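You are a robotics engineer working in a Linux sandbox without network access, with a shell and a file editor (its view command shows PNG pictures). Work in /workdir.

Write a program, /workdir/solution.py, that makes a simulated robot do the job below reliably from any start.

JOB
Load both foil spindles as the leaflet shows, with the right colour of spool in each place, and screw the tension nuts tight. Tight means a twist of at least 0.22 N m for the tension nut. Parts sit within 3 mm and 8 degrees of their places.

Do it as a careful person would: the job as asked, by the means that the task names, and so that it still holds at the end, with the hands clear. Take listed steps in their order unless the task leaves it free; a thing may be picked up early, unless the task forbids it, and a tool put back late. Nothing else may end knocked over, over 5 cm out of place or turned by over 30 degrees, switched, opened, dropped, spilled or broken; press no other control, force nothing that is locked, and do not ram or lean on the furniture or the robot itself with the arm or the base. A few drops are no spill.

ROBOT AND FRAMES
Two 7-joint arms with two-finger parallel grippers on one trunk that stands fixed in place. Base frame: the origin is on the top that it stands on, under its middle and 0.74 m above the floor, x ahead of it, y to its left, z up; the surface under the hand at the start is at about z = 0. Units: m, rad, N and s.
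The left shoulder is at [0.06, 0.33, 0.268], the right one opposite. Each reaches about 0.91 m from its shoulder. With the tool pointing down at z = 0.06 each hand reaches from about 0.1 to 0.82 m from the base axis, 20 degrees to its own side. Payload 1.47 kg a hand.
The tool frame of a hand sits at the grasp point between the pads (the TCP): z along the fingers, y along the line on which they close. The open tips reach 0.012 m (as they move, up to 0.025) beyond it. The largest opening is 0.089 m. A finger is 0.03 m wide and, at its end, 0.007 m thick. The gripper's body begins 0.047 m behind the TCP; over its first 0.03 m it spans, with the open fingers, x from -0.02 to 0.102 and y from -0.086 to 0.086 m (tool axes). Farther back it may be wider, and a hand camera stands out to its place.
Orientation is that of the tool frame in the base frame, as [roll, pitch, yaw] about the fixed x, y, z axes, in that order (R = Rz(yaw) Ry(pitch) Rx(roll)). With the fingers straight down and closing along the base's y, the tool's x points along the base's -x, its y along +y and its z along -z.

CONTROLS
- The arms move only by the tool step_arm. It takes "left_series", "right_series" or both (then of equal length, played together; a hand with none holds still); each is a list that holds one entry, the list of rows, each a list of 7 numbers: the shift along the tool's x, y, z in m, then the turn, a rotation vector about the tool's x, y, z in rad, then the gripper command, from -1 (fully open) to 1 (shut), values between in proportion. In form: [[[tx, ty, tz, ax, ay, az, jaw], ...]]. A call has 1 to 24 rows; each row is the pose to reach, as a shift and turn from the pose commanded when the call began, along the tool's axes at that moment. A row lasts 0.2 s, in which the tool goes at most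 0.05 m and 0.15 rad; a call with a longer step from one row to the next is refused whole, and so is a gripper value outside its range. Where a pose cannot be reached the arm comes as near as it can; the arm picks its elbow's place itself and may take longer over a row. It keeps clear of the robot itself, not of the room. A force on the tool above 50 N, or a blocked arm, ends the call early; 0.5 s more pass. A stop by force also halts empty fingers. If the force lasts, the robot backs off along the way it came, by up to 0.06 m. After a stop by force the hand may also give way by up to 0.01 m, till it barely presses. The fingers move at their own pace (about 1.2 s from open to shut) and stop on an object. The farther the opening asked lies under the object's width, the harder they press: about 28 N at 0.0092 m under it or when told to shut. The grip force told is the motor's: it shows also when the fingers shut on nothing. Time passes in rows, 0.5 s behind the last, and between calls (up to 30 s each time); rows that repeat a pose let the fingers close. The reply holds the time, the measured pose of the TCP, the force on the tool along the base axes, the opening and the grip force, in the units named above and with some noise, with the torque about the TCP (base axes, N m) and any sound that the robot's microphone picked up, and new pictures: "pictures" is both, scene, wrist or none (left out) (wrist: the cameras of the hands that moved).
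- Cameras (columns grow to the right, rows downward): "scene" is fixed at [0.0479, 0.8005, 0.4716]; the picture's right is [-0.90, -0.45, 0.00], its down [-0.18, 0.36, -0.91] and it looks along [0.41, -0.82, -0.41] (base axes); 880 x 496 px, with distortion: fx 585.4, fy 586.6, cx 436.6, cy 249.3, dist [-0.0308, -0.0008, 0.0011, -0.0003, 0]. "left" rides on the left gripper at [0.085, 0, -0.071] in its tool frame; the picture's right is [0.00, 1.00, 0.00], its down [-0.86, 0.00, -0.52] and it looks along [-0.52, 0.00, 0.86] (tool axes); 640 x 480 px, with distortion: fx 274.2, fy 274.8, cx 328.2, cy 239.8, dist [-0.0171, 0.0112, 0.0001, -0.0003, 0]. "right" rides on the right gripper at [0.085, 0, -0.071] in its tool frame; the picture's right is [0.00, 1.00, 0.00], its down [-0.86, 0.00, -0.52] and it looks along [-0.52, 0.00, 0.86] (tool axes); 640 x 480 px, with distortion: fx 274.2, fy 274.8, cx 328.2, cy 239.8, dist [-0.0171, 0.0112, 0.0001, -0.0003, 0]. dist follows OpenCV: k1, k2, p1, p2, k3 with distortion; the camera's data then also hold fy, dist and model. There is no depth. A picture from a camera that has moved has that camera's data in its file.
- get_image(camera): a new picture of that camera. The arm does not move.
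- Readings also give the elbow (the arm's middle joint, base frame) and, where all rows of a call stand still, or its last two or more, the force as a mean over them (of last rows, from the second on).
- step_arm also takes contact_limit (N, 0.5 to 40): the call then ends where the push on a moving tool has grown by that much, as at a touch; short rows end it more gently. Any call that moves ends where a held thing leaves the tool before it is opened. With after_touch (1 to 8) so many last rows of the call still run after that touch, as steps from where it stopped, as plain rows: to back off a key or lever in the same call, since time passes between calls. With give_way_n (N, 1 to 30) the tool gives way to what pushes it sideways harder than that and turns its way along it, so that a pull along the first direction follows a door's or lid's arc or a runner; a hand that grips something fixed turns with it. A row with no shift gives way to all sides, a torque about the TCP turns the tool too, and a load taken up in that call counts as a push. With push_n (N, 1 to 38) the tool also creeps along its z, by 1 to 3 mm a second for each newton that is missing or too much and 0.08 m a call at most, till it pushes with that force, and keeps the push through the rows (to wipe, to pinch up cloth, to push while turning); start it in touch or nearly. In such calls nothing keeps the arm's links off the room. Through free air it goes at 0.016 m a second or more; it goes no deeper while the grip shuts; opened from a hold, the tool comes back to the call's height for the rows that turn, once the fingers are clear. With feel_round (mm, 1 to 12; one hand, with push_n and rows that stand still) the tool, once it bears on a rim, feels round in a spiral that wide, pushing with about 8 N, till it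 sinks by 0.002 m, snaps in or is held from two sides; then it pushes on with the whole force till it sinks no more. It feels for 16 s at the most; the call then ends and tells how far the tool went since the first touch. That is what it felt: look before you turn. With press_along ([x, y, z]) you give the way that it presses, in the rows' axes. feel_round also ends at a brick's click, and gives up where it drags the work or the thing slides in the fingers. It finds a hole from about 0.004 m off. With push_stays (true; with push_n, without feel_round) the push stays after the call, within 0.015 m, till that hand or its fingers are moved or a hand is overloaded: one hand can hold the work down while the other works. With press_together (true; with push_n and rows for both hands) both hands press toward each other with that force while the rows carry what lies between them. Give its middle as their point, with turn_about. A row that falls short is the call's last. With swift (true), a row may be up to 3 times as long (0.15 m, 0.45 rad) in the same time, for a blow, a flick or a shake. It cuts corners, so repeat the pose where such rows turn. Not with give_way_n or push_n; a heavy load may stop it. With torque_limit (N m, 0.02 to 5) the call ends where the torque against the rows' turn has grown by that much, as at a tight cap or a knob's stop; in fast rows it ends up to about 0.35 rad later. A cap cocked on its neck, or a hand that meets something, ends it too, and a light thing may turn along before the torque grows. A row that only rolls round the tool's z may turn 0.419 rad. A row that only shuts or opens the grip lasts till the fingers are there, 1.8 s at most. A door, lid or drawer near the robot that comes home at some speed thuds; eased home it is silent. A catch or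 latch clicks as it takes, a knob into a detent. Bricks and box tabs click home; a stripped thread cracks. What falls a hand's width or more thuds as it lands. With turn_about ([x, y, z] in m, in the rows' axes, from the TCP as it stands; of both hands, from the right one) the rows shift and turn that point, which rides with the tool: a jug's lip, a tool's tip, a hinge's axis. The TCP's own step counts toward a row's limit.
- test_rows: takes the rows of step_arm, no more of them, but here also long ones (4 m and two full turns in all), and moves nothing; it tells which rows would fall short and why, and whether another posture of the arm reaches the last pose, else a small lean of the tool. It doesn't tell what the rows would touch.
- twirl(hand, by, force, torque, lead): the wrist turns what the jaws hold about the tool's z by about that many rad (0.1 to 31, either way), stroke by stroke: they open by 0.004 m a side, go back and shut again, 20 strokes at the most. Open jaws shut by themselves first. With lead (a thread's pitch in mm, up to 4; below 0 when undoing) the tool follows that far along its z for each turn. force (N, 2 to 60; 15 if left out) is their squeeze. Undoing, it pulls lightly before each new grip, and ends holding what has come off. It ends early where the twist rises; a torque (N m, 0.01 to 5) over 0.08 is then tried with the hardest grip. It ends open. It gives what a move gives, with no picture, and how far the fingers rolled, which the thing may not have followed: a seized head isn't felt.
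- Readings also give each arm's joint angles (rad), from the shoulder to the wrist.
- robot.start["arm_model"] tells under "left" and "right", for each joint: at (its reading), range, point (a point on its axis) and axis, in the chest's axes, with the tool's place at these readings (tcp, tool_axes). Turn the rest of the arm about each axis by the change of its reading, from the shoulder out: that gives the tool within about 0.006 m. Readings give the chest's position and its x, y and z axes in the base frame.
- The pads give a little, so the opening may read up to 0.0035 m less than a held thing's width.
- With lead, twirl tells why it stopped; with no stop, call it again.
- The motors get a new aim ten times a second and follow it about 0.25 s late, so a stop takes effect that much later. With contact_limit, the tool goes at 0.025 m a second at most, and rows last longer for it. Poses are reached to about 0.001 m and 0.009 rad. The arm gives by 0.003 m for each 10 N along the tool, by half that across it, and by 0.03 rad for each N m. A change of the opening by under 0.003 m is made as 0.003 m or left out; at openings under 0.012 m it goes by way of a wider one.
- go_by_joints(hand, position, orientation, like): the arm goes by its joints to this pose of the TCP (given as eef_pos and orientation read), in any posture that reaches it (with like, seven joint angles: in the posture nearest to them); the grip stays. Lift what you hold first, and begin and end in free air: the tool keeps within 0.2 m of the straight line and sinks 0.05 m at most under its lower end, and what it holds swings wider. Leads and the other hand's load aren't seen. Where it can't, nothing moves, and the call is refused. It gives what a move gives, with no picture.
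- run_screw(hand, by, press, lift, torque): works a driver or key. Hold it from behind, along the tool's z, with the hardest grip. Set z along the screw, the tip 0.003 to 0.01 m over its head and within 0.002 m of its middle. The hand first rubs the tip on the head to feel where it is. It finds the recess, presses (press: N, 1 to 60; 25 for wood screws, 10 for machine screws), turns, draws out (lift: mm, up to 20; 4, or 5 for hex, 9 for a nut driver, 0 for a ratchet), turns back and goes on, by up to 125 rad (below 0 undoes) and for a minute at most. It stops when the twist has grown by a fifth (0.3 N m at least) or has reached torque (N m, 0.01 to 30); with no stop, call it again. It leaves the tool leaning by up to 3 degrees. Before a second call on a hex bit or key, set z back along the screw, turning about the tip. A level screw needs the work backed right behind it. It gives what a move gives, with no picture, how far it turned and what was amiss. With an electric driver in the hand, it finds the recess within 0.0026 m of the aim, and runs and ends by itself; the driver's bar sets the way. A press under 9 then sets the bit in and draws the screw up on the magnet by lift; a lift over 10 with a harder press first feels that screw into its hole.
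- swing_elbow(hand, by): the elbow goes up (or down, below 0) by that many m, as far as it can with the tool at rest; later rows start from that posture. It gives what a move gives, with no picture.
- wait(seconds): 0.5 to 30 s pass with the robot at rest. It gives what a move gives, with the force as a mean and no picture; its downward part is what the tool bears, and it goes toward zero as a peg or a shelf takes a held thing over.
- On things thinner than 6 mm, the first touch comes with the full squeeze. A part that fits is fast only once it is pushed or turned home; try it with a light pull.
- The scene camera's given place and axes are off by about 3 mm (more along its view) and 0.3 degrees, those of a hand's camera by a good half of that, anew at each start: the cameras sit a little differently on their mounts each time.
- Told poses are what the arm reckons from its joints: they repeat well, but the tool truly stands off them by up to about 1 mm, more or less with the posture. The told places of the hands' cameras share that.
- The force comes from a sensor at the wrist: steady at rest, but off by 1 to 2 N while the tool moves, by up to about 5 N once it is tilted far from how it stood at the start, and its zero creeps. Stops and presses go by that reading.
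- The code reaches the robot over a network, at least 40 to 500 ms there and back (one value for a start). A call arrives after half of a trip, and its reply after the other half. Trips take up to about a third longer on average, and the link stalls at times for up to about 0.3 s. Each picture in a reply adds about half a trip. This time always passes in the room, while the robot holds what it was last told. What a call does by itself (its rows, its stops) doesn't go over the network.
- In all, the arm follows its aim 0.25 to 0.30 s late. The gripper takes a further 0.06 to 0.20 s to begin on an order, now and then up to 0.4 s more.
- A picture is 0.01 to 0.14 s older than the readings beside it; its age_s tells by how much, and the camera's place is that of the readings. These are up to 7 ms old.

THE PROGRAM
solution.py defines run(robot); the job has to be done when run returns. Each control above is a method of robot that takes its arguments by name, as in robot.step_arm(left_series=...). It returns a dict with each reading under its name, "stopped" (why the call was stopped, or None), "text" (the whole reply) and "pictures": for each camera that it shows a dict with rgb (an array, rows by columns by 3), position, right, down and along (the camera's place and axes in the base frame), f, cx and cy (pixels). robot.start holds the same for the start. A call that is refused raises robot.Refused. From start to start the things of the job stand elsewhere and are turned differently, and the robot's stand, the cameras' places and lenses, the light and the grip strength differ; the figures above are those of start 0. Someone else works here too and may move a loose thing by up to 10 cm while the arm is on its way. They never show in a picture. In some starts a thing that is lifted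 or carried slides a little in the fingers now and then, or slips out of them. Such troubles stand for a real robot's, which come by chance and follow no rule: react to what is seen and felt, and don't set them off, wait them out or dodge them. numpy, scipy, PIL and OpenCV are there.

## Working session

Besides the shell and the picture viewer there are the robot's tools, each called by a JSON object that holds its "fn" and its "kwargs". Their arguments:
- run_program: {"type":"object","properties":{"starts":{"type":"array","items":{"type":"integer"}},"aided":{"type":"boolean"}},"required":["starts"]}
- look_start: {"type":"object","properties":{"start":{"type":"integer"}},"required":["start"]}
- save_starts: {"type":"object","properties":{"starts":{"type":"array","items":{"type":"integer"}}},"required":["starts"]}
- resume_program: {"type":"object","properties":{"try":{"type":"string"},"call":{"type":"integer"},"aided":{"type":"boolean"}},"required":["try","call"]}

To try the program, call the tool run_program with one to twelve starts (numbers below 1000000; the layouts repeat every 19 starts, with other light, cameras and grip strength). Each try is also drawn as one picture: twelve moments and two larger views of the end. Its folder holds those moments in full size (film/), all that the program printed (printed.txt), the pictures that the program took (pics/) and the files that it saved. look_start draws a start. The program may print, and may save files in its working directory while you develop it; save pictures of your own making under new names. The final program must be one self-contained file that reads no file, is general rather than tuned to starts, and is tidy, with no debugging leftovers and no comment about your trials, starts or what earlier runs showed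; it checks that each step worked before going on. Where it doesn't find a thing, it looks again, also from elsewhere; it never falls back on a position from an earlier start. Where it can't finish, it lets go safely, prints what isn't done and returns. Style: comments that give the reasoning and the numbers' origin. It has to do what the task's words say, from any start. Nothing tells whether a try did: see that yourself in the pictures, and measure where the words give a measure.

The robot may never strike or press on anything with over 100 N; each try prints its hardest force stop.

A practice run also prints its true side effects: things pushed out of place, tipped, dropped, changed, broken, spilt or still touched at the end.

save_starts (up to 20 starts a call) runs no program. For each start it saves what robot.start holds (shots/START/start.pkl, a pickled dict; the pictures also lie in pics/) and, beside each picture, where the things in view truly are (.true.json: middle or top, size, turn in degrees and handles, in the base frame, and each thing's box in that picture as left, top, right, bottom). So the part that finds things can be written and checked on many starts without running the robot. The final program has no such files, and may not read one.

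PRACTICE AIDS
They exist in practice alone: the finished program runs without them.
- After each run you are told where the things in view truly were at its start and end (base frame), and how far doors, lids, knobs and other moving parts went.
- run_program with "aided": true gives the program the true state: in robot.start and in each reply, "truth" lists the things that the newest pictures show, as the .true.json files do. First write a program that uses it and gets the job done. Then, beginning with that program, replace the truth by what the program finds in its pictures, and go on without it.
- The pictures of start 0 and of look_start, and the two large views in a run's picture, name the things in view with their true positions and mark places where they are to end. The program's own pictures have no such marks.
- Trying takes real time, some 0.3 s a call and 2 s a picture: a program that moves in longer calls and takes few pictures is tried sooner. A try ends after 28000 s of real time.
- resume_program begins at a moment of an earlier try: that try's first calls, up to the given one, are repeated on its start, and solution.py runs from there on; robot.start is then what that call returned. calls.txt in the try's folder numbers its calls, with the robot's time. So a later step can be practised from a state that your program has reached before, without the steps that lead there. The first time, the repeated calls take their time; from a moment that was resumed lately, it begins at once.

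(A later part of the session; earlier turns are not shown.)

```bash
cd /workdir && sed -n 1,420p solution.py
```

```text
"""Load both foil spindles as the leaflet shows, and screw the tension nuts tight.

The hand cameras survey the table. Each thing is found by its colour and then located by
fitting its known edges to the picture. For each place on the spindles, in the leaflet's
order, the program chooses an arm, a hold and a free way, takes the part, measures part and
spindle tip in one picture, and leads the part down by feel. The nuts are run down with a
light grip and tightened against a torque limit. Each step is checked, and where it did not
work it is tried again from what is then seen.
"""

from dataclasses import dataclass, replace
from functools import cached_property
from itertools import product
from operator import attrgetter

import cv2
import numpy as np
from scipy.spatial.transform import Rotation

MM = 0.001
UP = np.array([0.0, 0.0, 1.0])
HANDS = ("left", "right")
HEADINGS = np.radians(np.arange(0, 360, 15))


# --------------------------------------------------------------------------------------
# Geometry
# --------------------------------------------------------------------------------------

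def norm(v):
    return np.sqrt(np.einsum("...i,...i", v, v))


def unit(v):
    v = np.asarray(v, float)
    return v / np.maximum(norm(v), 1e-12)[..., None]


def level(heading):
    """The horizontal unit vector with this compass heading."""
    return np.array([np.cos(heading), np.sin(heading), 0.0])


def turn(rotvec):
    return Rotation.from_rotvec(rotvec).as_matrix()


def turn_vector(matrix):
    return Rotation.from_matrix(matrix).as_rotvec()


def turns_about(axis, angles):
    """Rotation matrices about one unit axis for a whole array of angles (Rodrigues)."""
    k = np.cross(np.eye(3), axis)
    angles = np.asarray(angles)[..., None, None]
    return np.eye(3) + np.sin(angles) * k + (1 - np.cos(angles)) * (k @ k)


def turn_onto(a, b):
    """The smallest rotation that takes direction a to direction b."""
    cross = np.cross(a, b)
    if norm(cross) < 1e-9:
        return np.eye(3) if a @ b > 0 else turn(np.pi * unit(np.cross(a, [0.6, 0.8, 0.0])))
    return turn(unit(cross) * np.arctan2(norm(cross), a @ b))


def wrap(angle):
    return (angle + np.pi) % (2 * np.pi) - np.pi


def upright(tilt):
    return abs(np.sin(tilt)) < 0.1


@dataclass
class Pose:
    """A frame: its origin p and the matrix R whose columns are its axes."""
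    p: np.ndarray
    R: np.ndarray

    def out(self, local):
        return np.asarray(local) @ self.R.T + self.p

    def into(self, points):
        return (np.asarray(points) - self.p) @ self.R

    def shifted(self, by):
        return Pose(self.p + by, self.R)

    def __matmul__(self, inner):
        return Pose(self.out(inner.p), self.R @ inner.R)

    def inverse(self):
        return Pose(-self.p @ self.R, self.R.T)

    def toward(self, other, share):
        swing = turn_vector(self.R.T @ other.R)
        return Pose(self.p + share * (other.p - self.p), self.R @ turn(share * swing))


def flat_pose(x, y, yaw, z=0.0):
    return Pose(np.array([x, y, z]), turns_about(UP, yaw))


def tool_axes(heading, lean):
    """Tool axes with the camera side facing `heading` and the fingers pointing `lean`
    away from straight down toward that same side, so that the camera is on top."""
    ahead = level(heading)
    x = np.cos(lean) * ahead + np.sin(lean) * UP
    z = np.sin(lean) * ahead - np.cos(lean) * UP
    return np.column_stack([x, np.cross(z, x), z])


@dataclass
class Box:
    pose: Pose
    half: tuple

    def distance(self, points):
        d = np.abs(self.pose.into(points)) - self.half
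        return norm(np.maximum(d, 0)) + np.minimum(d.max(-1), 0)

    def hides(self, eye, points):
        """Which of the points lie behind this box, seen from the eye (slab test)."""
        start = self.pose.into(eye)
        ray = self.pose.into(points) - start + 1e-12
        a, b = (self.half - start) / ray, (-start - self.half) / ray
        enter, leave = np.minimum(a, b).max(-1), np.maximum(a, b).min(-1)
        return np.maximum(enter, 0) < np.minimum(leave, 1)


class Walls(Box):
    """A box to stay inside of."""

    def distance(self, points):
        return -super().distance(points)


@dataclass
class Rod:
    """A flat-ended cylinder from a to b."""
    a: np.ndarray
    b: np.ndarray
    radius: float

    def distance(self, points):
        span = np.subtract(self.b, self.a)
        rel = points - np.add(self.a, self.b) / 2
        along = rel @ unit(span)
        side = np.sqrt(np.maximum(norm(rel) ** 2 - along ** 2, 0)) - self.radius
        end = np.abs(along) - norm(span) / 2
        inside = np.minimum(np.maximum(side, end), 0)
        return np.hypot(np.maximum(side, 0), np.maximum(end, 0)) + inside

    def hides(self, eye, points):
        """Which of the points lie behind this rod: the line of sight is tested where it
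        comes nearest to the axis between the two end planes."""
        span = np.subtract(self.b, self.a)
        start, ray, axis = eye - self.a, points - eye, unit(span)
        ends = (np.array([[0], [norm(span)]]) - start @ axis) / (ray @ axis + 1e-12)
        enter, leave = np.maximum(ends.min(0), 0), np.minimum(ends.max(0), 1)
        start, ray = np.cross(start, axis), np.cross(ray, axis)
        nearest = np.clip(-(ray @ start) / (norm(ray) ** 2 + 1e-12), enter, leave)
        return (enter < leave) & (norm(start + nearest[:, None] * ray) < self.radius)


# --------------------------------------------------------------------------------------
# The things of the job. Sizes are in mm, measured in close-up pictures.
# --------------------------------------------------------------------------------------

def lines(*pairs, spacing=2 * MM):
    """Edge samples along straight lines: rows of a point and the stretch it stands for."""
    samples = []
    for a, b in np.array(pairs, float):
        count = int(norm(b - a) / spacing) + 1
        along = a + (np.arange(count)[:, None] + 0.5) / count * (b - a)
        samples.append(np.c_[along, np.tile((b - a) / count, (count, 1))])
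    return np.concatenate(samples)


def lattice(x0, x1, y0, y1, pitch, z=0.0):
    x, y = np.mgrid[x0:x1 + 1e-9:pitch, y0:y1 + 1e-9:pitch]
    return np.stack([x, y, np.full_like(x, z)], -1)


def circle(radius, z):
    """Edge samples, about 2 mm apart, round the z axis."""
    count = int(np.pi * radius / MM) + 6
    a = np.arange(count) * 2 * np.pi / count
    return np.c_[radius * np.cos(a), radius * np.sin(a), np.full(count, z),
                 2 * np.pi * radius / count * np.c_[-np.sin(a), np.cos(a), 0 * a]]


class Kind:
    """A kind of part. All are turned shapes with a bore, given by the (radius, height)
    corners of their outer wall. Their own frame is in the middle, z along the bore."""

    def __init__(self, name, wall, bore, colours, mouth=None, core=None):
        self.name, self.bore, self.colours = name, bore * MM, colours
        self.radius, self.height = np.max(wall, 0) * MM
        self.wall = np.array(wall) * MM - [0, self.height / 2]
        self.two_way = np.allclose(self.wall, self.wall[::-1] * [1, -1])
        # The two ends of the widest stretch of wall: it is gripped, and it bears in a stack.
        self.rim = self.wall[self.wall[:, 0] > self.radius - MM, 1]
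        rings = [(r * MM, end * self.height / 2)
                 for r in (mouth or bore, core) if r for end in (-1, 1)]
        self.circles = np.concatenate([circle(r, z) for r, z in [*self.wall, *rings]])
        section = np.array([rings[-2], *self.wall, rings[-1]])
        self.skin = np.concatenate([circle(r, z)[:, :3] for r, z in (section[1:] + section[:-1]) / 2])

    def in_sight(self, eye, points):
        """Which points on the part are not hidden by the part itself."""
        steps = np.geomspace(0.5 * MM, 2 * self.radius, 12)[:, None, None]
        x, y, z = np.moveaxis(points + steps * unit(eye - points), -1, 0)
        r, outer = np.hypot(x, y), np.interp(z, self.wall[:, 1], self.wall[:, 0], 0, 0)
        return ~((r > self.bore + 0.1 * MM) & (r < outer - 0.1 * MM)).any(0)

    def edges(self, eye):
        """The rims and the two outlines of each wall that can be seen from the eye."""
        found = [self.circles]
        for (r0, z0), (r1, z1) in zip(self.wall, self.wall[1:]):
            if z1 > z0:
                graze = (r0 + (r1 - r0) * (eye[2] - z0) / (z1 - z0)) / max(norm(eye[:2]), MM)
                for side in (-1, 1) if abs(graze) < 1 else ():
                    out = level(np.arctan2(eye[1], eye[0]) + side * np.arccos(graze))
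                    found.append(lines((r0 * out + z0 * UP, r1 * out + z1 * UP)))
        found = np.concatenate(found)
        return found[self.in_sight(eye, found[:, :3])]

    def depth(self, tilt):
        """How far the part reaches below its middle when its axis is tilted from upright."""
        return (self.wall @ [abs(np.sin(tilt)), -np.cos(tilt)]).max()

    def rests(self):
        """The tilts at which it can lie, one for each side of its convex outline; ends first."""
        hull = cv2.convexHull(np.float32(np.r_[self.wall, self.wall * [-1, 1]] / MM))[:, 0]
        dr, dz = (np.roll(hull, -1, 0) - hull).T
        tilts = np.radians(np.unique(np.degrees(np.arctan2(np.abs(dz), dr)).round().astype(float)))
        return sorted(tilts[tilts < 1.6] if self.two_way else tilts, key=np.sin)


def spool(colour, height, looks):
    return Kind(f"{colour} spool", [(25, 0), (25, height)], 12.5, looks, core=15.5)


# Glossy parts also take on the paler colours listed after their own when they glare.
DISC = Kind("brake disc", [(19, 0), (19, 10)], 6.5, ("cork",))
CONE = Kind("end cone", [(21, 0), (20.7, 10), (12, 10), (10, 22)], 6.5, ("black", "grey"), mouth=7.2)
DOUBLE = Kind("double cone", [(10, 0), (12, 12), (21, 12), (21, 22), (12, 22), (10, 34)], 6.5,
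              ("white",), mouth=7.2)
GOLD, SILVER = spool("gold", 50, ("gold",)), spool("silver", 50, ("white", "grey"))
RED, BLUE = spool("red", 30, ("red",)), spool("blue", 30, ("blue",))
SPRING = Kind("tension spring", [(12, 0), (12, 20)], 6.5, ("green",))
NUT = Kind("tension nut", [(12, 0), (12, 6), (16.7, 6), (16.3, 16)], 4.2, ("brass", "white"), mouth=4.8)
KINDS = (DISC, CONE, DOUBLE, GOLD, SILVER, RED, BLUE, SPRING, NUT)


def attitude(heading, tilt):
    """Axes of a part whose own z is tilted from upright toward a heading."""
    return turns_about(UP, heading) @ turn([0, tilt, 0])


@dataclass(eq=False)
class Part:
    kind: Kind
    pose: Pose
    evidence: float = 0.0   # how much a picture showed of it (see Match)

    @property
    def tilt(self):
        return np.arccos(np.clip(self.pose.R[2, 2], -1, 1))

    @property
    def solid(self):
        return Rod(*self.pose.out(np.outer([-0.5, 0.5], self.kind.height * UP)), self.kind.radius)


class Stand:
    """The plate with its two spindles. Seen from the front, which is the edge with the
    yellow stripe, x points to the right."""
    HALF = np.array([0.120, 0.055])
    TOP, TIP = 0.016, 0.169     # heights of the plate and of the spindles' ends
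    SHAFT = 0.006               # a spindle's radius
    FEET = np.array([[-0.062, 0, 0], [0.062, 0, 0]])
    STRIPE = -0.051
    TEAL_MIDDLE, TEAL_LENGTH = TOP * UP, 0.24
    PATCHES = ((lattice(-0.11, 0.11, -0.03, 0.05, 0.02, TOP), ("teal",)),
               (lattice(-0.11, 0.11, STRIPE, STRIPE, 0.01, TOP), ("gold", "brass", "green")),
               (lattice(-0.035, 0.035, -0.042, -0.042, 0.002, TOP), ("white", "grey")),     # the label
               (lattice(-0.11, 0.11, -0.075, -0.075, 0.02), ("table",)),
               (lattice(-0.11, 0.11, 0.075, 0.075, 0.02), ("table",)))

    @classmethod
    def edges(cls, eye):
        """The plate's upper edges, and the lower ones on the sides that face the eye."""
        corners = np.c_[cls.HALF * [(-1, -1), (1, -1), (1, 1), (-1, 1)], np.full(4, cls.TOP)]
        pairs = []
        for a, b in zip(corners, np.roll(corners, -1, 0)):
            pairs.append((a, b))
            if np.cross(b - a, UP) @ (eye - a) > 0:
                pairs.append((a - cls.TOP * UP, b - cls.TOP * UP))
        pairs += [[(x, cls.STRIPE + y, cls.TOP) for x in (-0.116, 0.116)] for y in (-1.5 * MM, 1.5 * MM)]
        return lines(*pairs, spacing=4 * MM)


class Stud:
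    """The top of a spindle, with its frame on the tip. The polished metal mirrors what is
    around it, so only its flat end and its outline can be relied on."""
    RADIUS, LENGTH = 0.004, 0.020

    @classmethod
    def edges(cls, eye):
        across, shoulder = unit(np.cross(eye, UP)), circle(Stand.SHAFT, -cls.LENGTH)
        shoulder = shoulder[(shoulder[:, :2] @ eye[:2] < Stand.SHAFT ** 2)
                            & ~Rod(-cls.LENGTH * UP, 0 * UP, cls.RADIUS).hides(eye, shoulder[:, :3])]
        sides = [side * radius * across - np.outer(ends, UP) for side in (-1, 1) for radius, ends in (
            (cls.RADIUS, (0, 0.8 * cls.LENGTH)), (Stand.SHAFT, (cls.LENGTH, 2 * cls.LENGTH)))]
        return np.r_[circle(3.5 * MM, 0), circle(3.9 * MM, -0.4 * MM), shoulder, lines(*sides)]


class Leaflet:
    """The sloping board. Its frame is under the middle of its lower edge, x to the right."""
    SLOPE = turn([np.radians(55), 0, 0])
    HALF_WIDTH, LENGTH = 0.21, 0.325
    PANEL = np.array([(0.056, 0.013, 0), (0.195, 0.013, 0), (0.195, 0.076, 0), (0.056, 0.076, 0)]) @ SLOPE.T
    TEAL_MIDDLE, TEAL_LENGTH = PANEL.mean(0), 0.139
    PATCHES = ((lattice(0.065, 0.19, 0.021, 0.07, 0.012) @ SLOPE.T, ("teal",)),
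               (lattice(-0.2, 0.05, 0.008, 0.008, 0.01) @ SLOPE.T, ("white", "grey")),
               (lattice(-0.2, 0.2, 0.09, 0.3, 0.04) @ SLOPE.T, ("white", "grey")),
               (lattice(-0.2, 0.2, -0.015, -0.015, 0.02), ("table",)))

    @classmethod
    def edges(cls, eye):
        """The board's outline and the dark panel that shows the stand from above."""
        board = [(-1, 0, 0), (1, 0, 0), (1, 1, 0), (-1, 1, 0)] * np.r_[cls.HALF_WIDTH, cls.LENGTH, 0] @ cls.SLOPE.T
        return lines(*[(shape[k - 1], shape[k]) for shape in (board, cls.PANEL) for k in range(4)], spacing=6 * MM)

    @classmethod
    def solid(cls, pose):
        middle = pose @ Pose(cls.SLOPE @ [0, cls.LENGTH / 2, 0], cls.SLOPE)
        return Box(middle, (cls.HALF_WIDTH + 3 * MM, cls.LENGTH / 2 + 3 * MM, 4 * MM))


class Fingers:
    """The wide open fingers as the hand's own camera sees them, in the tool frame."""
    OUTLINE = np.array([[(14, 45, 11.1), (-14, 45, 11.1)], [(-15.3, 45, 9), (-15.3, 45, -22)],
                        [(14.7, 47.5, 11.6), (14.7, 51, 11.6)], [(14.7, 52.3, 9), (14.7, 52.3, -6)]]) * MM
    FACES = np.array([(15, y, z) for y in (-50, -48, 48, 50) for z in range(-28, 4)]) * MM

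    @classmethod
    def edges(cls, eye):
        return lines(*cls.OUTLINE, *cls.OUTLINE * [1, -1, 1], spacing=MM)

    @staticmethod
    def hiders(tool, opening):
        """Boxes for what the hand hides from its camera: pads, their backs, links, body."""
        half, tip = opening / 2 / MM, fingertip(opening) / MM
        boxes = [((0, 0, -80), (25, 58, 34))]
        for side in (-1, 1):
            boxes += [((0, side * (half + 4), tip - 20), (16, 4.5, 21)),
                      ((0, side * (half + 8), tip - 40), (16, 8, 25)),
                      ((0, side * (half + 14), tip - 60), (20, 14, 22))]
        return [Box(Pose(tool.out(np.multiply(middle, MM)), tool.R), np.multiply(half_size, MM))
                for middle, half_size in boxes]


# --------------------------------------------------------------------------------------
# Pictures: colours, edges, and fitting a known shape to them
# --------------------------------------------------------------------------------------

# Colours are judged against the table, which takes out each camera's cast and exposure.
# A tone is (brightness, red - green, green - blue) in log units; against true grey the
# beige table has this tint:
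TABLE_TINT = np.float32([0.05, 0.13])
TABLE_OVER_FINGERS = np.float32([1.03, 0.04, 0.11])     # its tone less that of the grey fingers
TONES = np.float32([[1 / 3, 1 / 3, 1 / 3], [1, -1, 0], [0, 1, -1]])

# Ranges of hue (degrees), saturation and brightness. Shade and glare keep the hue.
ANY = (-999, 999)
COLOURS = {
    "table": ((45, 95), (0.085, 0.21), (-0.75, 0.4)),
    "red": ((-45, 25), (0.40, 9), ANY),
    "cork": ((30, 56), (0.30, 0.65), (-0.95, 0.15)),
    "brass": ((58, 100), (0.21, 0.50), (-0.45, 9)),
    "gold": ((62, 100), (0.45, 9), ANY),
    "green": ((115, 170), (0.25, 9), ANY),
    "teal": ((180, 235), (0.10, 0.72), (-9, 0.1)),
    "blue": ((215, 290), (0.45, 9), ANY),
    "black": (ANY, (0, 0.16), (-9, -0.6)),
    "grey": (ANY, (0, 0.075), (-0.6, 0.05)),
    "white": (ANY, (0, 0.09), (0.05, 9)),
}


def pick_pixels(image, pixels, outside=0):
    """The image's values at a two-dimensional array of fractional pixel positions."""
    return cv2.remap(image, np.float32(pixels), None, cv2.INTER_LINEAR, borderValue=outside)


class View:
    """One picture from a hand's camera. `hiders` are solids that may stand in the way, and
    `table` is the tone that the table has for this camera."""

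    def __init__(self, picture, camera=None, hiders=(), table=None):
        self.rgb, self.hiders, self.table = np.float32(picture["rgb"]), list(hiders), table
        axes = np.transpose([picture[key] for key in ("right", "down", "along")])
        self.camera = camera or Pose(np.array(picture["position"]), turn(turn_vector(axes)))
        self.focus = np.array([picture["f"], picture.get("fy", picture["f"])])
        self.middle = np.array([picture["cx"], picture["cy"]]) - 0.5    # told from a pixel's corner
        self.dist = np.array(picture.get("dist", np.zeros(5)), float)
        self.size = np.array(self.rgb.shape[1::-1])
        self.masks, self.fields = {}, {}

    def project(self, points):
        q = self.camera.into(points)
        x, y = np.moveaxis(np.clip(q[..., :2] / np.maximum(q[..., 2:], 1e-6), -2, 2), -1, 0)
        k1, k2, p1, p2, k3 = self.dist
        r2 = x * x + y * y
        gain = 1 + r2 * (k1 + r2 * (k2 + r2 * k3)) * (r2 < 3) + 2 * (p1 * y + p2 * x)
        return np.stack([x * gain + p2 * r2, y * gain + p1 * r2], -1) * self.focus + self.middle
```

```bash
cd /workdir && sed -n 55,85p src/35_find.py && cat build.sh
```

```text
        mast = self.box.pose.into(np.zeros(3))[:2]
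        end, axis = np.unravel_index(np.abs(sides - mast).argmin(), (2, 2))
        sides[end, axis] = mast[axis] + (0.45 if end else -0.45)
        return Walls(self.box.pose @ flat_pose(*sides.mean(0), 0), np.r_[np.ptp(sides, axis=0) / 2, 9])


def locate(view, shape, hiders=()):
    """Find the stand or the leaflet. Each has a teal rectangle, whose long side is level:
    every teal blob of about its size is tried for it, both ways round. The shape's
    coloured patches must all show, which also tells its front from its back."""
    count, labels, stats, _ = cv2.connectedComponentsWithStats(
        cv2.morphologyEx(np.uint8(view.mask("teal")), cv2.MORPH_OPEN, None))
    matches = [Match(None)]
    for label in 1 + np.flatnonzero(stats[1:, cv2.CC_STAT_AREA] > 300):
        blob = view.on_plane(np.argwhere(labels == label)[::3, ::-1], shape.TEAL_MIDDLE[2])
        (x, y), (long, short), angle = cv2.minAreaRect(np.float32(blob[:, :2]))
        if not 0.8 < max(long, short) / shape.TEAL_LENGTH < 1.6:
            continue
        for yaw in np.radians(angle + 90 * (short > long) + np.array([0, 180])):
            pose = flat_pose(x, y, yaw) @ flat_pose(*-shape.TEAL_MIDDLE[:2], 0)
            match = fit(view, shape, pose, on_table(0.02, 0.08), hiders)
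            shares = [view.share(match.pose.out(patch.reshape(-1, 3)), *colours, hiders=hiders)
                      for patch, colours in shape.PATCHES]
            if match.score > FOUND and min(shares) > 0.1:
                matches.append(match)
    return max(matches, key=EVIDENCE)


def fit_part(view, kind, pose, ways, hiders=(), pull=0.03):
    """Fit a part, and lower its score where too little of it has the right colour."""
    match = fit(view, kind, pose, ways, hiders, pull)
#!/bin/bash
# build.sh [limit]: with a limit (sim seconds) the practice recorder is appended
cd /workdir; cat src/*.py > solution.py
if [ -n "$1" ]; then echo "_LIMIT=$1" >> solution.py; cat dev/rec.py >> solution.py; fi
python3 -c "exec(open('/workdir/solution.py').read())" && wc -l solution.py
```

```bash
cd /workdir && sed -i '65s/    count, labels/    _, labels/' src/35_find.py && ./build.sh && sed -n 420,900p solution.py
```

```text
1928 solution.py
        return np.stack([x * gain + p2 * r2, y * gain + p1 * r2], -1) * self.focus + self.middle

    def on_plane(self, pixels, z):
        """Where the lines of sight through these pixels meet the height z."""
        flat = cv2.undistortPoints(((pixels - self.middle) / self.focus).reshape(-1, 1, 2),
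                                   np.eye(3), self.dist)[:, 0]
        rays = np.c_[flat, np.ones(len(flat))] @ self.camera.R.T
        return self.camera.p + rays * (z - self.camera.p[2]) / np.minimum(rays[:, 2:], -1e-3)

    def shows(self, points, hiders=()):
        """Which of the points are in the picture and not behind anything known."""
        seen = (np.abs(self.project(points) - self.size / 2) < self.size / 2 - 3).all(-1)
        for solid in [*self.hiders, *hiders]:
            seen[seen] = ~solid.hides(self.camera.p, points[seen])
        return seen

    @cached_property
    def tones(self):
        return cv2.transform(np.log(cv2.GaussianBlur(self.rgb, (0, 0), 0.8) + 4), TONES)

    def common_tone(self, guess, within):
        """The middle tone of the pixels that come near to a guess, if there are many."""
        samples = self.tones[:-60:6, ::6].reshape(-1, 3)
        near = samples[norm((samples - guess) * [0.05, 1, 1]) < within]
        return np.median(near, 0) if len(near) > 200 else guess

    @cached_property
    def colour(self):
        """Hue, saturation and brightness of each pixel."""
        tone = self.tones - np.float32(self.common_tone(self.table, 0.04) - np.r_[0, TABLE_TINT])
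        saturation, hue = cv2.cartToPolar(tone[..., 1], tone[..., 2], angleInDegrees=True)
        return np.dstack([(hue + 50) % 360 - 50, saturation, tone[..., 0]])

    def mask(self, *colours):
        if colours not in self.masks:
            found = [cv2.inRange(self.colour, *np.transpose(COLOURS[name])) for name in colours]
            self.masks[colours] = np.float32(np.any(found, 0))
        return self.masks[colours]

    def share(self, points, *colours, hiders=()):
        """The share of those of the points in sight that have one of these colours."""
        points = points[self.shows(points, hiders)]
        return float(pick_pixels(self.mask(*colours), self.project(points)[None]).mean()) if len(points) else 0.0

    def edge_field(self, blur):
        """Per pixel, the direction of the edge through it as (cos, sin) of twice its
        normal's angle, so that the contrast's sign doesn't matter. The length is near 1
        on the crest of any edge that stands out of the grain, however faint."""
        if blur not in self.fields and blur:
            self.fields[blur] = cv2.GaussianBlur(self.edge_field(0), (0, 0), blur) * (1 + blur ** 2) ** 0.5
        elif blur not in self.fields:
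            # Adding 60 grey levels keeps the logarithm from blowing up the grain in the dark.
            tone = cv2.transform(np.log(cv2.GaussianBlur(self.rgb, (0, 0), 0.6) + 60), TONES)
            gx, gy = cv2.Scharr(tone, -1, 1, 0), cv2.Scharr(tone, -1, 0, 1)
            xx, xy, yy = (cv2.transform(a * b, np.ones((1, 3))) for a, b in ((gx, gx), (gx, gy), (gy, gy)))
            # Left out are grain, soft shadows (under 1.2 % a pixel; Scharr's gain is 32)
            # and the halos that a camera's sharpening draws beside strong edges.
            floor = 4 * float(np.median((xx + yy)[:280:4, ::4])) + (0.012 * 32) ** 2
            crest = sum(share * cv2.dilate(xx + yy, np.ones((n, n))) for n, share in ((3, 0.9), (7, 0.1)))
            self.fields[blur] = np.dstack([xx - yy, 2 * xy]) / (crest[..., None] + floor)
        return self.fields[blur]

    def trace(self, shape, pose, hiders):
        """A shape's edge samples in sight: the points, their normals in the picture and
        their lengths in pixels, and which share of the shape's edges that is."""
        edges = shape.edges(pose.into(self.camera.p))
        points, stretch = pose.out(edges[:, :3]), edges[:, 3:] @ pose.R.T
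        seen = self.shows(points, hiders)
        points, stretch = points[seen], stretch[seen]
        along = self.project(points + stretch / 2) - self.project(points - stretch / 2)
        return points, unit(along[:, ::-1] * [1, -1]), norm(along), seen.mean()


@dataclass
class Match:
    pose: Pose
    score: float = 0.0      # mean agreement of the edges in sight: 0 by chance, 1 at best
    seen: float = 0.0       # the share of the edges that is in sight
    length: float = 0.0     # and their length in pixels

    @property
    def agreement(self):
        return self.score * self.length

    @property
    def evidence(self):
        """Pixels of edge that agree, beyond the fifth that a search finds anywhere."""
        return self.agreement - 0.2 * self.length


AGREEMENT, EVIDENCE = attrgetter("agreement"), attrgetter("evidence")


def freedom(shifts=(), turns=()):
    """The ways in which a pose may be off, each as long as it may be off."""
    return np.array([[*v, 0, 0, 0] for v in shifts] + [[0, 0, 0, *v] for v in turns])


def on_table(shift, yaw=0.0):
    return freedom(shift * np.eye(3)[:2], [yaw * UP] if yaw else [])


def fit(view, shape, pose, ways, hiders=(), pull=0.03):
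    """Move a shape along the given ways until its edges lie best on the picture's: first
    over a grid that covers all of them, then over ever finer ones. `pull` is the score
    that going a whole way costs; it holds what the picture can't tell."""
    def grid(*halves):
        return np.stack(np.meshgrid(*[np.arange(-k, k + 1) for k in halves]), -1).reshape(-1, len(ways))

    guess, off = pose, np.zeros(len(ways))
    for stage in ((None,), (1.0, 0.5), (0.3, 0.1)):
        points, normals, lengths, seen = view.trace(shape, pose, hiders)
        if len(points) < 20:
            return Match(guess)
        pixels = view.project(points)
        motion = ways[:, None, :3] + np.cross(ways[:, None, 3:], points - pose.p)
        flow = (view.project(points + 0.01 * motion) - pixels) / 0.01
        across = np.einsum("wni,ni->wn", flow, normals)
        weights = np.c_[normals[:, 0] ** 2 - normals[:, 1] ** 2, 2 * normals.prod(1)]
        weights = np.float32(weights * lengths[:, None] / lengths.sum()).ravel()
        # Combine the ways so that each moves the edges on its own, by `reach` pixels.
        reach, combined = np.linalg.eigh(across @ across.T / len(points))
        reach, step = np.sqrt(reach + 1), np.zeros(len(ways))
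        for pitch in stage:
            if pitch is None:
                pitch = max(1.0, 2 * (reach.prod() / 1500) ** (1 / len(ways)))
                trials, blur = grid(*np.ceil(reach / pitch)), round(pitch)
            else:
                trials, blur = grid(*[2 if len(ways) < 5 else 1] * len(ways)), 0
            trials = step + (pitch * trials / reach) @ combined.T
            moved = pixels + (trials @ flow.reshape(len(ways), -1)).reshape(len(trials), -1, 2)
            scores = pick_pixels(view.edge_field(blur), moved).reshape(len(trials), -1) @ weights
            best = np.argmax(scores - pull * norm(off + trials) ** 2)
            step = trials[best]
        off = off + step
        pose = Pose(guess.p + off @ ways[:, :3], turn(off @ ways[:, 3:]) @ guess.R)
    return Match(pose, float(scores[best]), seen, lengths.sum())


# --------------------------------------------------------------------------------------
# Finding things in a picture
# --------------------------------------------------------------------------------------

SIGHT = 0.62        # beyond this distance the smallest part is under 11 pixels wide
FOUND = 0.38        # a fit's score: about twice what a search finds anywhere (see Match)
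PRESENT = 0.2       # enough for a part right where it is expected; knurls blur its outline


class Table:
    """The table top, as the rectangle round all that has been seen of it."""

    def __init__(self):
        self.cells = lattice(-1, 1, -1, 1, 0.008)
        self.bare, self.seen = np.zeros((2, *self.cells.shape[:2]), int)    # counts of pictures
        self.box = Box(flat_pose(0, 0, 0), np.array([0.05, 0.05, 9]))

    def add(self, view):
        cells = self.cells.reshape(-1, 3)
        seen = view.shows(cells) & (unit(cells - view.camera.p)[:, 2] < -0.35)
        seen = seen.reshape(self.seen.shape)
        bare = np.uint8(seen & (pick_pixels(view.mask("table"), view.project(self.cells)) > 0.9))
        # Specks, and the thin fringe where a wall takes on the table's colour, don't count.
        self.bare += cv2.morphologyEx(bare, cv2.MORPH_OPEN, np.ones((5, 5)))
        self.seen += seen
        count, labels, stats, _ = cv2.connectedComponentsWithStats(np.uint8(self.bare > 0.4 * self.seen))
        if count < 2:
            return
        top = labels == 1 + stats[1:, cv2.CC_STAT_AREA].argmax()
        rim = self.cells[top & (cv2.dilate(np.uint8(self.seen * ~top > 0), None) > 0)]

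        def extent(points, yaw):
            return np.sort(flat_pose(0, 0, yaw).into(points)[:, :2], 0)[[4, -5]]

        def on_sides(yaw):
            local = flat_pose(0, 0, yaw).into(rim)[:, None, :2]
            return np.exp(-((local - extent(rim, yaw)) / 0.01) ** 2).sum()

        yaw = max(np.radians(np.arange(-45, 45, 0.5)), key=on_sides) if len(rim) > 20 else 0.0
        low, high = extent(self.cells[top], yaw)
        middle = flat_pose(0, 0, yaw) @ flat_pose(*(low + high) / 2, 0)
        self.box = Box(middle, np.r_[(high - low) / 2, 9])

    def places(self, pitch, beyond=0.0, z=0.0):
        """A grid of points over the table."""
        x, y, _ = self.box.half + beyond
        return self.box.pose.out(lattice(-x, x, -y, y, pitch, z))

    def walls(self, feet):
        """Each edge of the table is taken for a wall, except the one that the robot stands
        at: there the elbows may go 0.45 m behind the mast. The shoulders have room to turn."""
        feet = self.box.pose.into(feet)[:, :2]
        sides = np.array([np.minimum(-self.box.half[:2], feet.min(0) - 0.16),
                          np.maximum(self.box.half[:2], feet.max(0) + 0.16)])
        mast = self.box.pose.into(np.zeros(3))[:2]
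        end, axis = np.unravel_index(np.abs(sides - mast).argmin(), (2, 2))
        sides[end, axis] = mast[axis] + (0.45 if end else -0.45)
        return Walls(self.box.pose @ flat_pose(*sides.mean(0), 0), np.r_[np.ptp(sides, axis=0) / 2, 9])


def locate(view, shape, hiders=()):
    """Find the stand or the leaflet. Each has a teal rectangle, whose long side is level:
    every teal blob of about its size is tried for it, both ways round. The shape's
    coloured patches must all show, which also tells its front from its back."""
    _, labels, stats, _ = cv2.connectedComponentsWithStats(
        cv2.morphologyEx(np.uint8(view.mask("teal")), cv2.MORPH_OPEN, None))
    matches = [Match(None)]
    for label in 1 + np.flatnonzero(stats[1:, cv2.CC_STAT_AREA] > 300):
        blob = view.on_plane(np.argwhere(labels == label)[::3, ::-1], shape.TEAL_MIDDLE[2])
        (x, y), (long, short), angle = cv2.minAreaRect(np.float32(blob[:, :2]))
        if not 0.8 < max(long, short) / shape.TEAL_LENGTH < 1.6:
            continue
        for yaw in np.radians(angle + 90 * (short > long) + np.array([0, 180])):
            pose = flat_pose(x, y, yaw) @ flat_pose(*-shape.TEAL_MIDDLE[:2], 0)
            match = fit(view, shape, pose, on_table(0.02, 0.08), hiders)
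            shares = [view.share(match.pose.out(patch.reshape(-1, 3)), *colours, hiders=hiders)
                      for patch, colours in shape.PATCHES]
            if match.score > FOUND and min(shares) > 0.1:
                matches.append(match)
    return max(matches, key=EVIDENCE)


def fit_part(view, kind, pose, ways, hiders=(), pull=0.03):
    """Fit a part, and lower its score where too little of it has the right colour."""
    match = fit(view, kind, pose, ways, hiders, pull)
    skin = kind.skin[kind.in_sight(match.pose.into(view.camera.p), kind.skin)]
    match.score *= min(1.0, view.share(match.pose.out(skin), *kind.colours, hiders=hiders) / 0.4)
    return match


def colour_spots(view, kind, table, hiders):
    """Places on the table where a part-sized patch has this kind's colour."""
    pitch, colours, height = 0.004, kind.colours, 0.7 * kind.height
    if kind is SILVER:      # its side mirrors the table; only its top and brown core stand out
        colours, height = (*colours, "cork"), kind.height
    cells = table.places(pitch, z=height)
    mask = pick_pixels(view.mask(*colours), view.project(cells))
    size = kind.radius / pitch
    spots = cv2.GaussianBlur(mask, (0, 0), 0.7 * size) - cv2.GaussianBlur(mask, (0, 0), 1.6 * size)
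    peaks = cells[(spots > 0.13) & (spots == cv2.dilate(spots, np.ones((int(size) * 2 + 1,) * 2)))]
    return peaks[view.shows(peaks, hiders) & (table.box.distance(peaks) < -0.005)
                 & (norm(peaks - view.camera.p) < SIGHT)]


def find_parts(view, kind, table, hiders, ground, tumbled):
    """The parts of a kind that a picture shows. Parts stand on either end, unless they have
    `tumbled`: then each side is tried too, every 30 degrees round. `ground` gives the
    height of what lies under a place."""
    found = []
    for spot in colour_spots(view, kind, table, hiders):
        spot, matches = view.on_plane(view.project(spot), ground(spot) + spot[2])[0], []
        for tilt in kind.rests():
            lying = not upright(tilt)
            place = np.r_[spot[:2], ground(spot) + kind.depth(tilt)]
            for heading in HEADINGS[::2] if lying else [0]:
                if tumbled or not lying:
                    matches.append(fit_part(view, kind, Pose(place, attitude(heading, tilt)),
                                            on_table(0.012, 0.3 * lying), hiders))
        best = max(matches, key=EVIDENCE)
        if best.score > FOUND and best.seen > 0.75:
            found.append(Part(kind, best.pose, best.evidence))
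    return found


class Room:
    """What is known about the table and the things on it."""

    def __init__(self):
        self.table = Table()
        self.fixtures = {Stand: Match(None), Leaflet: Match(None)}
        self.loose = []
        self.stacks = ([], [])      # the parts that sit rightly on each spindle
        self.tumbled = set()        # kinds of which one may have fallen over
        self.unread = []            # pictures not yet searched for parts

    @property
    def stand(self):
        return self.fixtures[Stand].pose

    @property
    def furnished(self):
        return all(match.pose for match in self.fixtures.values())

    def foot(self, spindle):
        return self.stand.out(Stand.FEET[spindle])

    def spindle_at(self, point):
        return next((i for i in (0, 1) if norm((point - self.foot(i))[:2]) < 0.012), None)

    def ground(self, point):
        return Stand.TOP * (np.abs(self.stand.into(point)[:2]) < Stand.HALF).all()

    def spindles(self, but=None):
        """Solids for the spindles and what they carry."""
        return [solid for i in (0, 1) if i != but and self.stand for solid in (
            Rod(self.foot(i), self.foot(i) + Stand.TIP * UP, Stand.SHAFT),
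            *(part.solid for part in self.stacks[i]))]

    def leaflet(self):
        return [Leaflet.solid(pose) for pose in [self.fixtures[Leaflet].pose] if pose]

    def obstacles(self, work=None):
        """All solids, except those at the point where the hand is to work."""
        spindle = None if work is None else self.spindle_at(work)
        plate = [Box(self.stand, (*Stand.HALF, Stand.TOP))] if self.stand and spindle is None else []
        return [*plate, *self.leaflet(), *self.spindles(but=spindle),
                *(part.solid for part in self.loose if work is None or norm(part.pose.p - work) > 0.01)]

    def measure_stand(self, view):
        """Fit the plate near its known place. Tells whether the picture shows it there."""
        hiders = [*self.leaflet(), *self.spindles(), *(part.solid for part in self.loose)]
        match = fit(view, Stand, self.stand, on_table(0.008, 0.03), hiders)
        if match.score <= FOUND:
            self.set_stand(Match(self.stand))   # any later sight of it counts more than this
        elif match.seen > 0.25:
            self.set_stand(match)
        return match.score > FOUND

    def set_stand(self, match):
        for part in [*self.stacks[0], *self.stacks[1]]:
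            part.pose = match.pose @ self.stand.inverse() @ part.pose
        self.fixtures[Stand] = match

    def survey(self, view):
        """Learn about the table, the stand and the leaflet from a picture. A fixture takes
        the place that the best picture gave, unless it now plainly stands elsewhere."""
        self.table.add(view)
        for shape, known in self.fixtures.items():
            match = locate(view, shape)
            if match.evidence > known.evidence or (
                    match.evidence > 0.5 * known.evidence and norm(match.pose.p - known.pose.p) > 0.01):
                self.set_stand(match) if shape is Stand else self.fixtures.update({shape: match})

    def note(self, seen):
        """Take in newly seen parts. Two can't be in one place: the better evidence wins,
        the newer a bit sooner."""
        for part in seen:
            rivals = [other for other in self.loose if norm((other.pose.p - part.pose.p)[:2])
                      < 0.7 * (other.kind.radius + part.kind.radius)]
            if all(part.evidence > other.evidence * (1 if other in seen else 0.75) for other in rivals):
                self.loose = [other for other in self.loose if other not in rivals] + [part]

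    def watch(self, view):
        """Bring the loose parts up to date. This waits until the leaflet is known, since
        the parts drawn on it look much like the real ones."""
        self.unread.append(view)
        while self.furnished and self.unread:
            view, hiders = self.unread.pop(0), self.leaflet() + self.spindles()
            self.loose = [part for part in self.loose if not self.gone(view, part, hiders)]
            self.note([part for kind in KINDS for part in
                       find_parts(view, kind, self.table, hiders, self.ground, kind in self.tumbled)])

    def find_again(self, view, kind, place):
        """The part that a close picture shows in this place and this way round, or None.
        What was known of it no longer counts, since somebody may have moved it."""
        self.loose = [part for part in self.loose if norm(part.pose.p - place.p) > 0.01]
        self.watch(view)
        ways = on_table(0.012, 0.2 * (abs(place.R[2, 2]) < 0.99))
        # Seen along the bore, only faint edges tell which way up it is, so here they all count.
        match = max((fit(view, kind, Pose(place.p, R), ways, self.leaflet() + self.spindles())
                     for R in (place.R, place.R * [1, -1, -1])), key=AGREEMENT)
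        if match.score > PRESENT:
            self.note([Part(kind, match.pose, match.evidence)])
        for part in self.loose:
            agree = part.pose.R[:, 2] @ place.R[:, 2]
            if part.kind is kind and norm(part.pose.p - place.p) < 0.015 and (
                    abs(agree) if kind.two_way else agree) > 0.9:
                part.pose = Pose(part.pose.p, turn_onto(place.R[:, 2], np.sign(agree) * part.pose.R[:, 2]) @ place.R)
                return part
        return None

    @staticmethod
    def gone(view, part, hiders):
        skin = part.pose.out(part.kind.skin)
        return view.shows(skin, hiders).mean() > 0.7 and view.share(skin, "table", hiders=hiders) > 0.8


# --------------------------------------------------------------------------------------
# The arm: kinematics, shape, and finding a free way
# --------------------------------------------------------------------------------------

MAX_OPENING = 0.089
PAD_HALF = 0.015          # half of a finger's width
JOINT_SPARE = 0.08        # near a joint's end the controller swings the elbow far out
TRAVEL_GAP = 0.024        # the hand's least clearance on a way by joints

# The robot's own camera mast (foot, bracket, pole, head), measured in pictures.
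MAST = (Rod((0, 0, 0), (0, 0, 0.085), 0.052),
        Box(flat_pose(-0.02, 0, 0, 0.103), (0.096, 0.036, 0.023)),
        Rod((0, 0, 0.1), (-0.165, 0, 0.72), 0.022),
        Box(flat_pose(-0.16, 0, 0, 0.79), (0.08, 0.09, 0.09)))

# Balls that cover the links: (link, x, y, z, radius), from the shoulder with all joints
# at zero. The housings of shoulder and elbow bulge sideways, so they get pairs.
LINK_BALLS = np.array([
    *[(1, 0, side * 0.05, z, r) for side in (-1, 1) for z, r in ((0, 0.075), (0.09, 0.062))],
    (1, 0, 0, 0.19, 0.062), *[(2, 0.052, side * 0.05, 0.293, 0.068) for side in (-1, 1)],
    (3, -0.02, 0, 0.36, 0.095), (3, -0.025, 0, 0.43, 0.055), (4, -0.025, 0, 0.48, 0.05),
    (4, -0.025, -0.03, 0.52, 0.05), (4, -0.025, -0.065, 0.57, 0.045),
    (4, -0.025, -0.06, 0.635, 0.052), (5, -0.03, 0, 0.635, 0.052),
    (5, -0.101, 0, 0.625, 0.05), (5, -0.101, 0, 0.665, 0.045), (5, -0.101, 0, 0.70, 0.043)])
UPPER_ARM, FOREARM, WRIST = range(5), (8, 9), 10    # which of these balls cover what


def fingertip(opening):
    """How far the tips reach past the TCP. The fingers swing on 55 mm links, which gives
    the stated 12 mm when open and 25 mm at most."""
    out = 0.0355 - (MAX_OPENING - opening) / 2
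    return np.sqrt(0.055 ** 2 - out ** 2) - 0.030


def hand_balls(opening):
    """Balls (x, y, z, radius) in the tool frame that trace the hand at this opening.
    Sizes in mm, from the data sheet and from side views of the hand."""
    half, tip = opening / 2 / MM, fingertip(opening) / MM
    balls = []
    for side in (-1, 1):
        for x in (-12, 0, 12):
            balls += [(x, side * (half + 3.5), tip - back, 4) for back in (3.5, 10)]
        for x in (-9, 9):
            balls += [(x, side * (half + 7), tip - back, 8.5) for back in (20, 32, 44)]
        balls += [(0, side * (half + 22), tip - 52, 12), (0, side * (48 + 0.6 * half), tip - 70, 14)]
        balls += [(-46, side * 9, z, 14) for z in (-90, -108)]            # plug box
        balls += [(x, side * 6, z, 9.5)                                   # camera
                  for x, z in ((83, -80), (94, -74), (88, -88), (99, -82))]
    for z, r in ((-67, 26), (-90, 31), (-115, 35), (-140, 39)):           # body
        balls += [(0, y * (56 - r), z, r) for y in (-1, 0, 1)]
    balls += [(x, y, -51, 6) for x in (-18, 22) for y in (-25, 0, 25)]    # its lower edges
    balls += [(0, y, -163, 15) for y in (-42, 42)]                        # wrist socket
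    balls += [(40 + 10 * i, 0, -118.5 + 6.3 * i, 7) for i in range(5)]    # camera's stalk
    return np.array(balls) * MM


class Chain:
    """Kinematics of one arm, for whole arrays of postures at once."""

    def __init__(self, model, chest):
        self.limits = np.array(model["range"]).T + [[JOINT_SPARE], [-JOINT_SPARE]]
        self.limits[0, 1] = -1.0    # farther back, the upper arm nears the robot's own frame
        self.points = chest.out(model["point"])
        self.axes = unit(model["axis"]) @ chest.R.T
        self.tool = Pose(chest.out(model["tcp"]),
                         turn(turn_vector(chest.R @ np.transpose(model["tool_axes"]))))
        # Restate the model with all joints at zero, where every axis lies along y or z.
        R, t = self.links(-np.array(model["at"]))
        self.points = np.einsum("ijk,ik->ij", R, self.points) + t
        self.axes = np.round(np.einsum("ijk,ik->ij", R, self.axes))
        self.tool = Pose(R[6] @ self.tool.p + t[6], R[6] @ self.tool.R)
        self.shoulder = self.points[0]
        foot = self.shoulder * [1, 1, 0]     # the column, and the plugs behind its foot:
        self.column = (Rod(foot, self.shoulder, 0.066),
                       Box(flat_pose(foot[0] - 0.08, foot[1], 0), (0.04, 0.03, 0.055)))

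    def links(self, q):
        """Rotation and shift of each of the seven links."""
        R, t, turns, shifts = np.eye(3), np.zeros(3), [], []
        for i, (point, axis) in enumerate(zip(self.points, self.axes)):
            pivot = R @ point + t
            R = R @ turns_about(axis, q[..., i])
            t = pivot - R @ point
            turns.append(R)
            shifts.append(t)
        return np.stack(turns, -3), np.stack(shifts, -2)

    def pose(self, q):
        R, t = self.links(q)
        return Pose(R[..., 6, :, :] @ self.tool.p + t[..., 6, :], R[..., 6, :, :] @ self.tool.R)

    def balls(self, q, hand):
        """Centres and radii of the link balls followed by the given tool-frame balls."""
        R, t = self.links(q)
        link = LINK_BALLS[:, 0].astype(int)
        arm = np.einsum("nbij,bj->nbi", R[:, link], LINK_BALLS[:, 1:4] + self.shoulder)
        tool = self.tool.out(hand[:, :3]) @ R[:, 6].transpose(0, 2, 1) + t[:, 6, None]
        return np.concatenate([arm + t[:, link], tool], 1), np.r_[LINK_BALLS[:, 4], hand[:, 3]]

    def hiders(self, q):
        """Rods for what the upper arm, the forearm and the hand hide from a camera."""
        R, t = self.links(q)
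        joints = [R[i] @ self.points[i] + t[i] for i in (0, 3, 5)] + [self.pose(q).p]
        return [Rod(a, b, 0.06) for a, b in zip(joints, joints[1:])]
```

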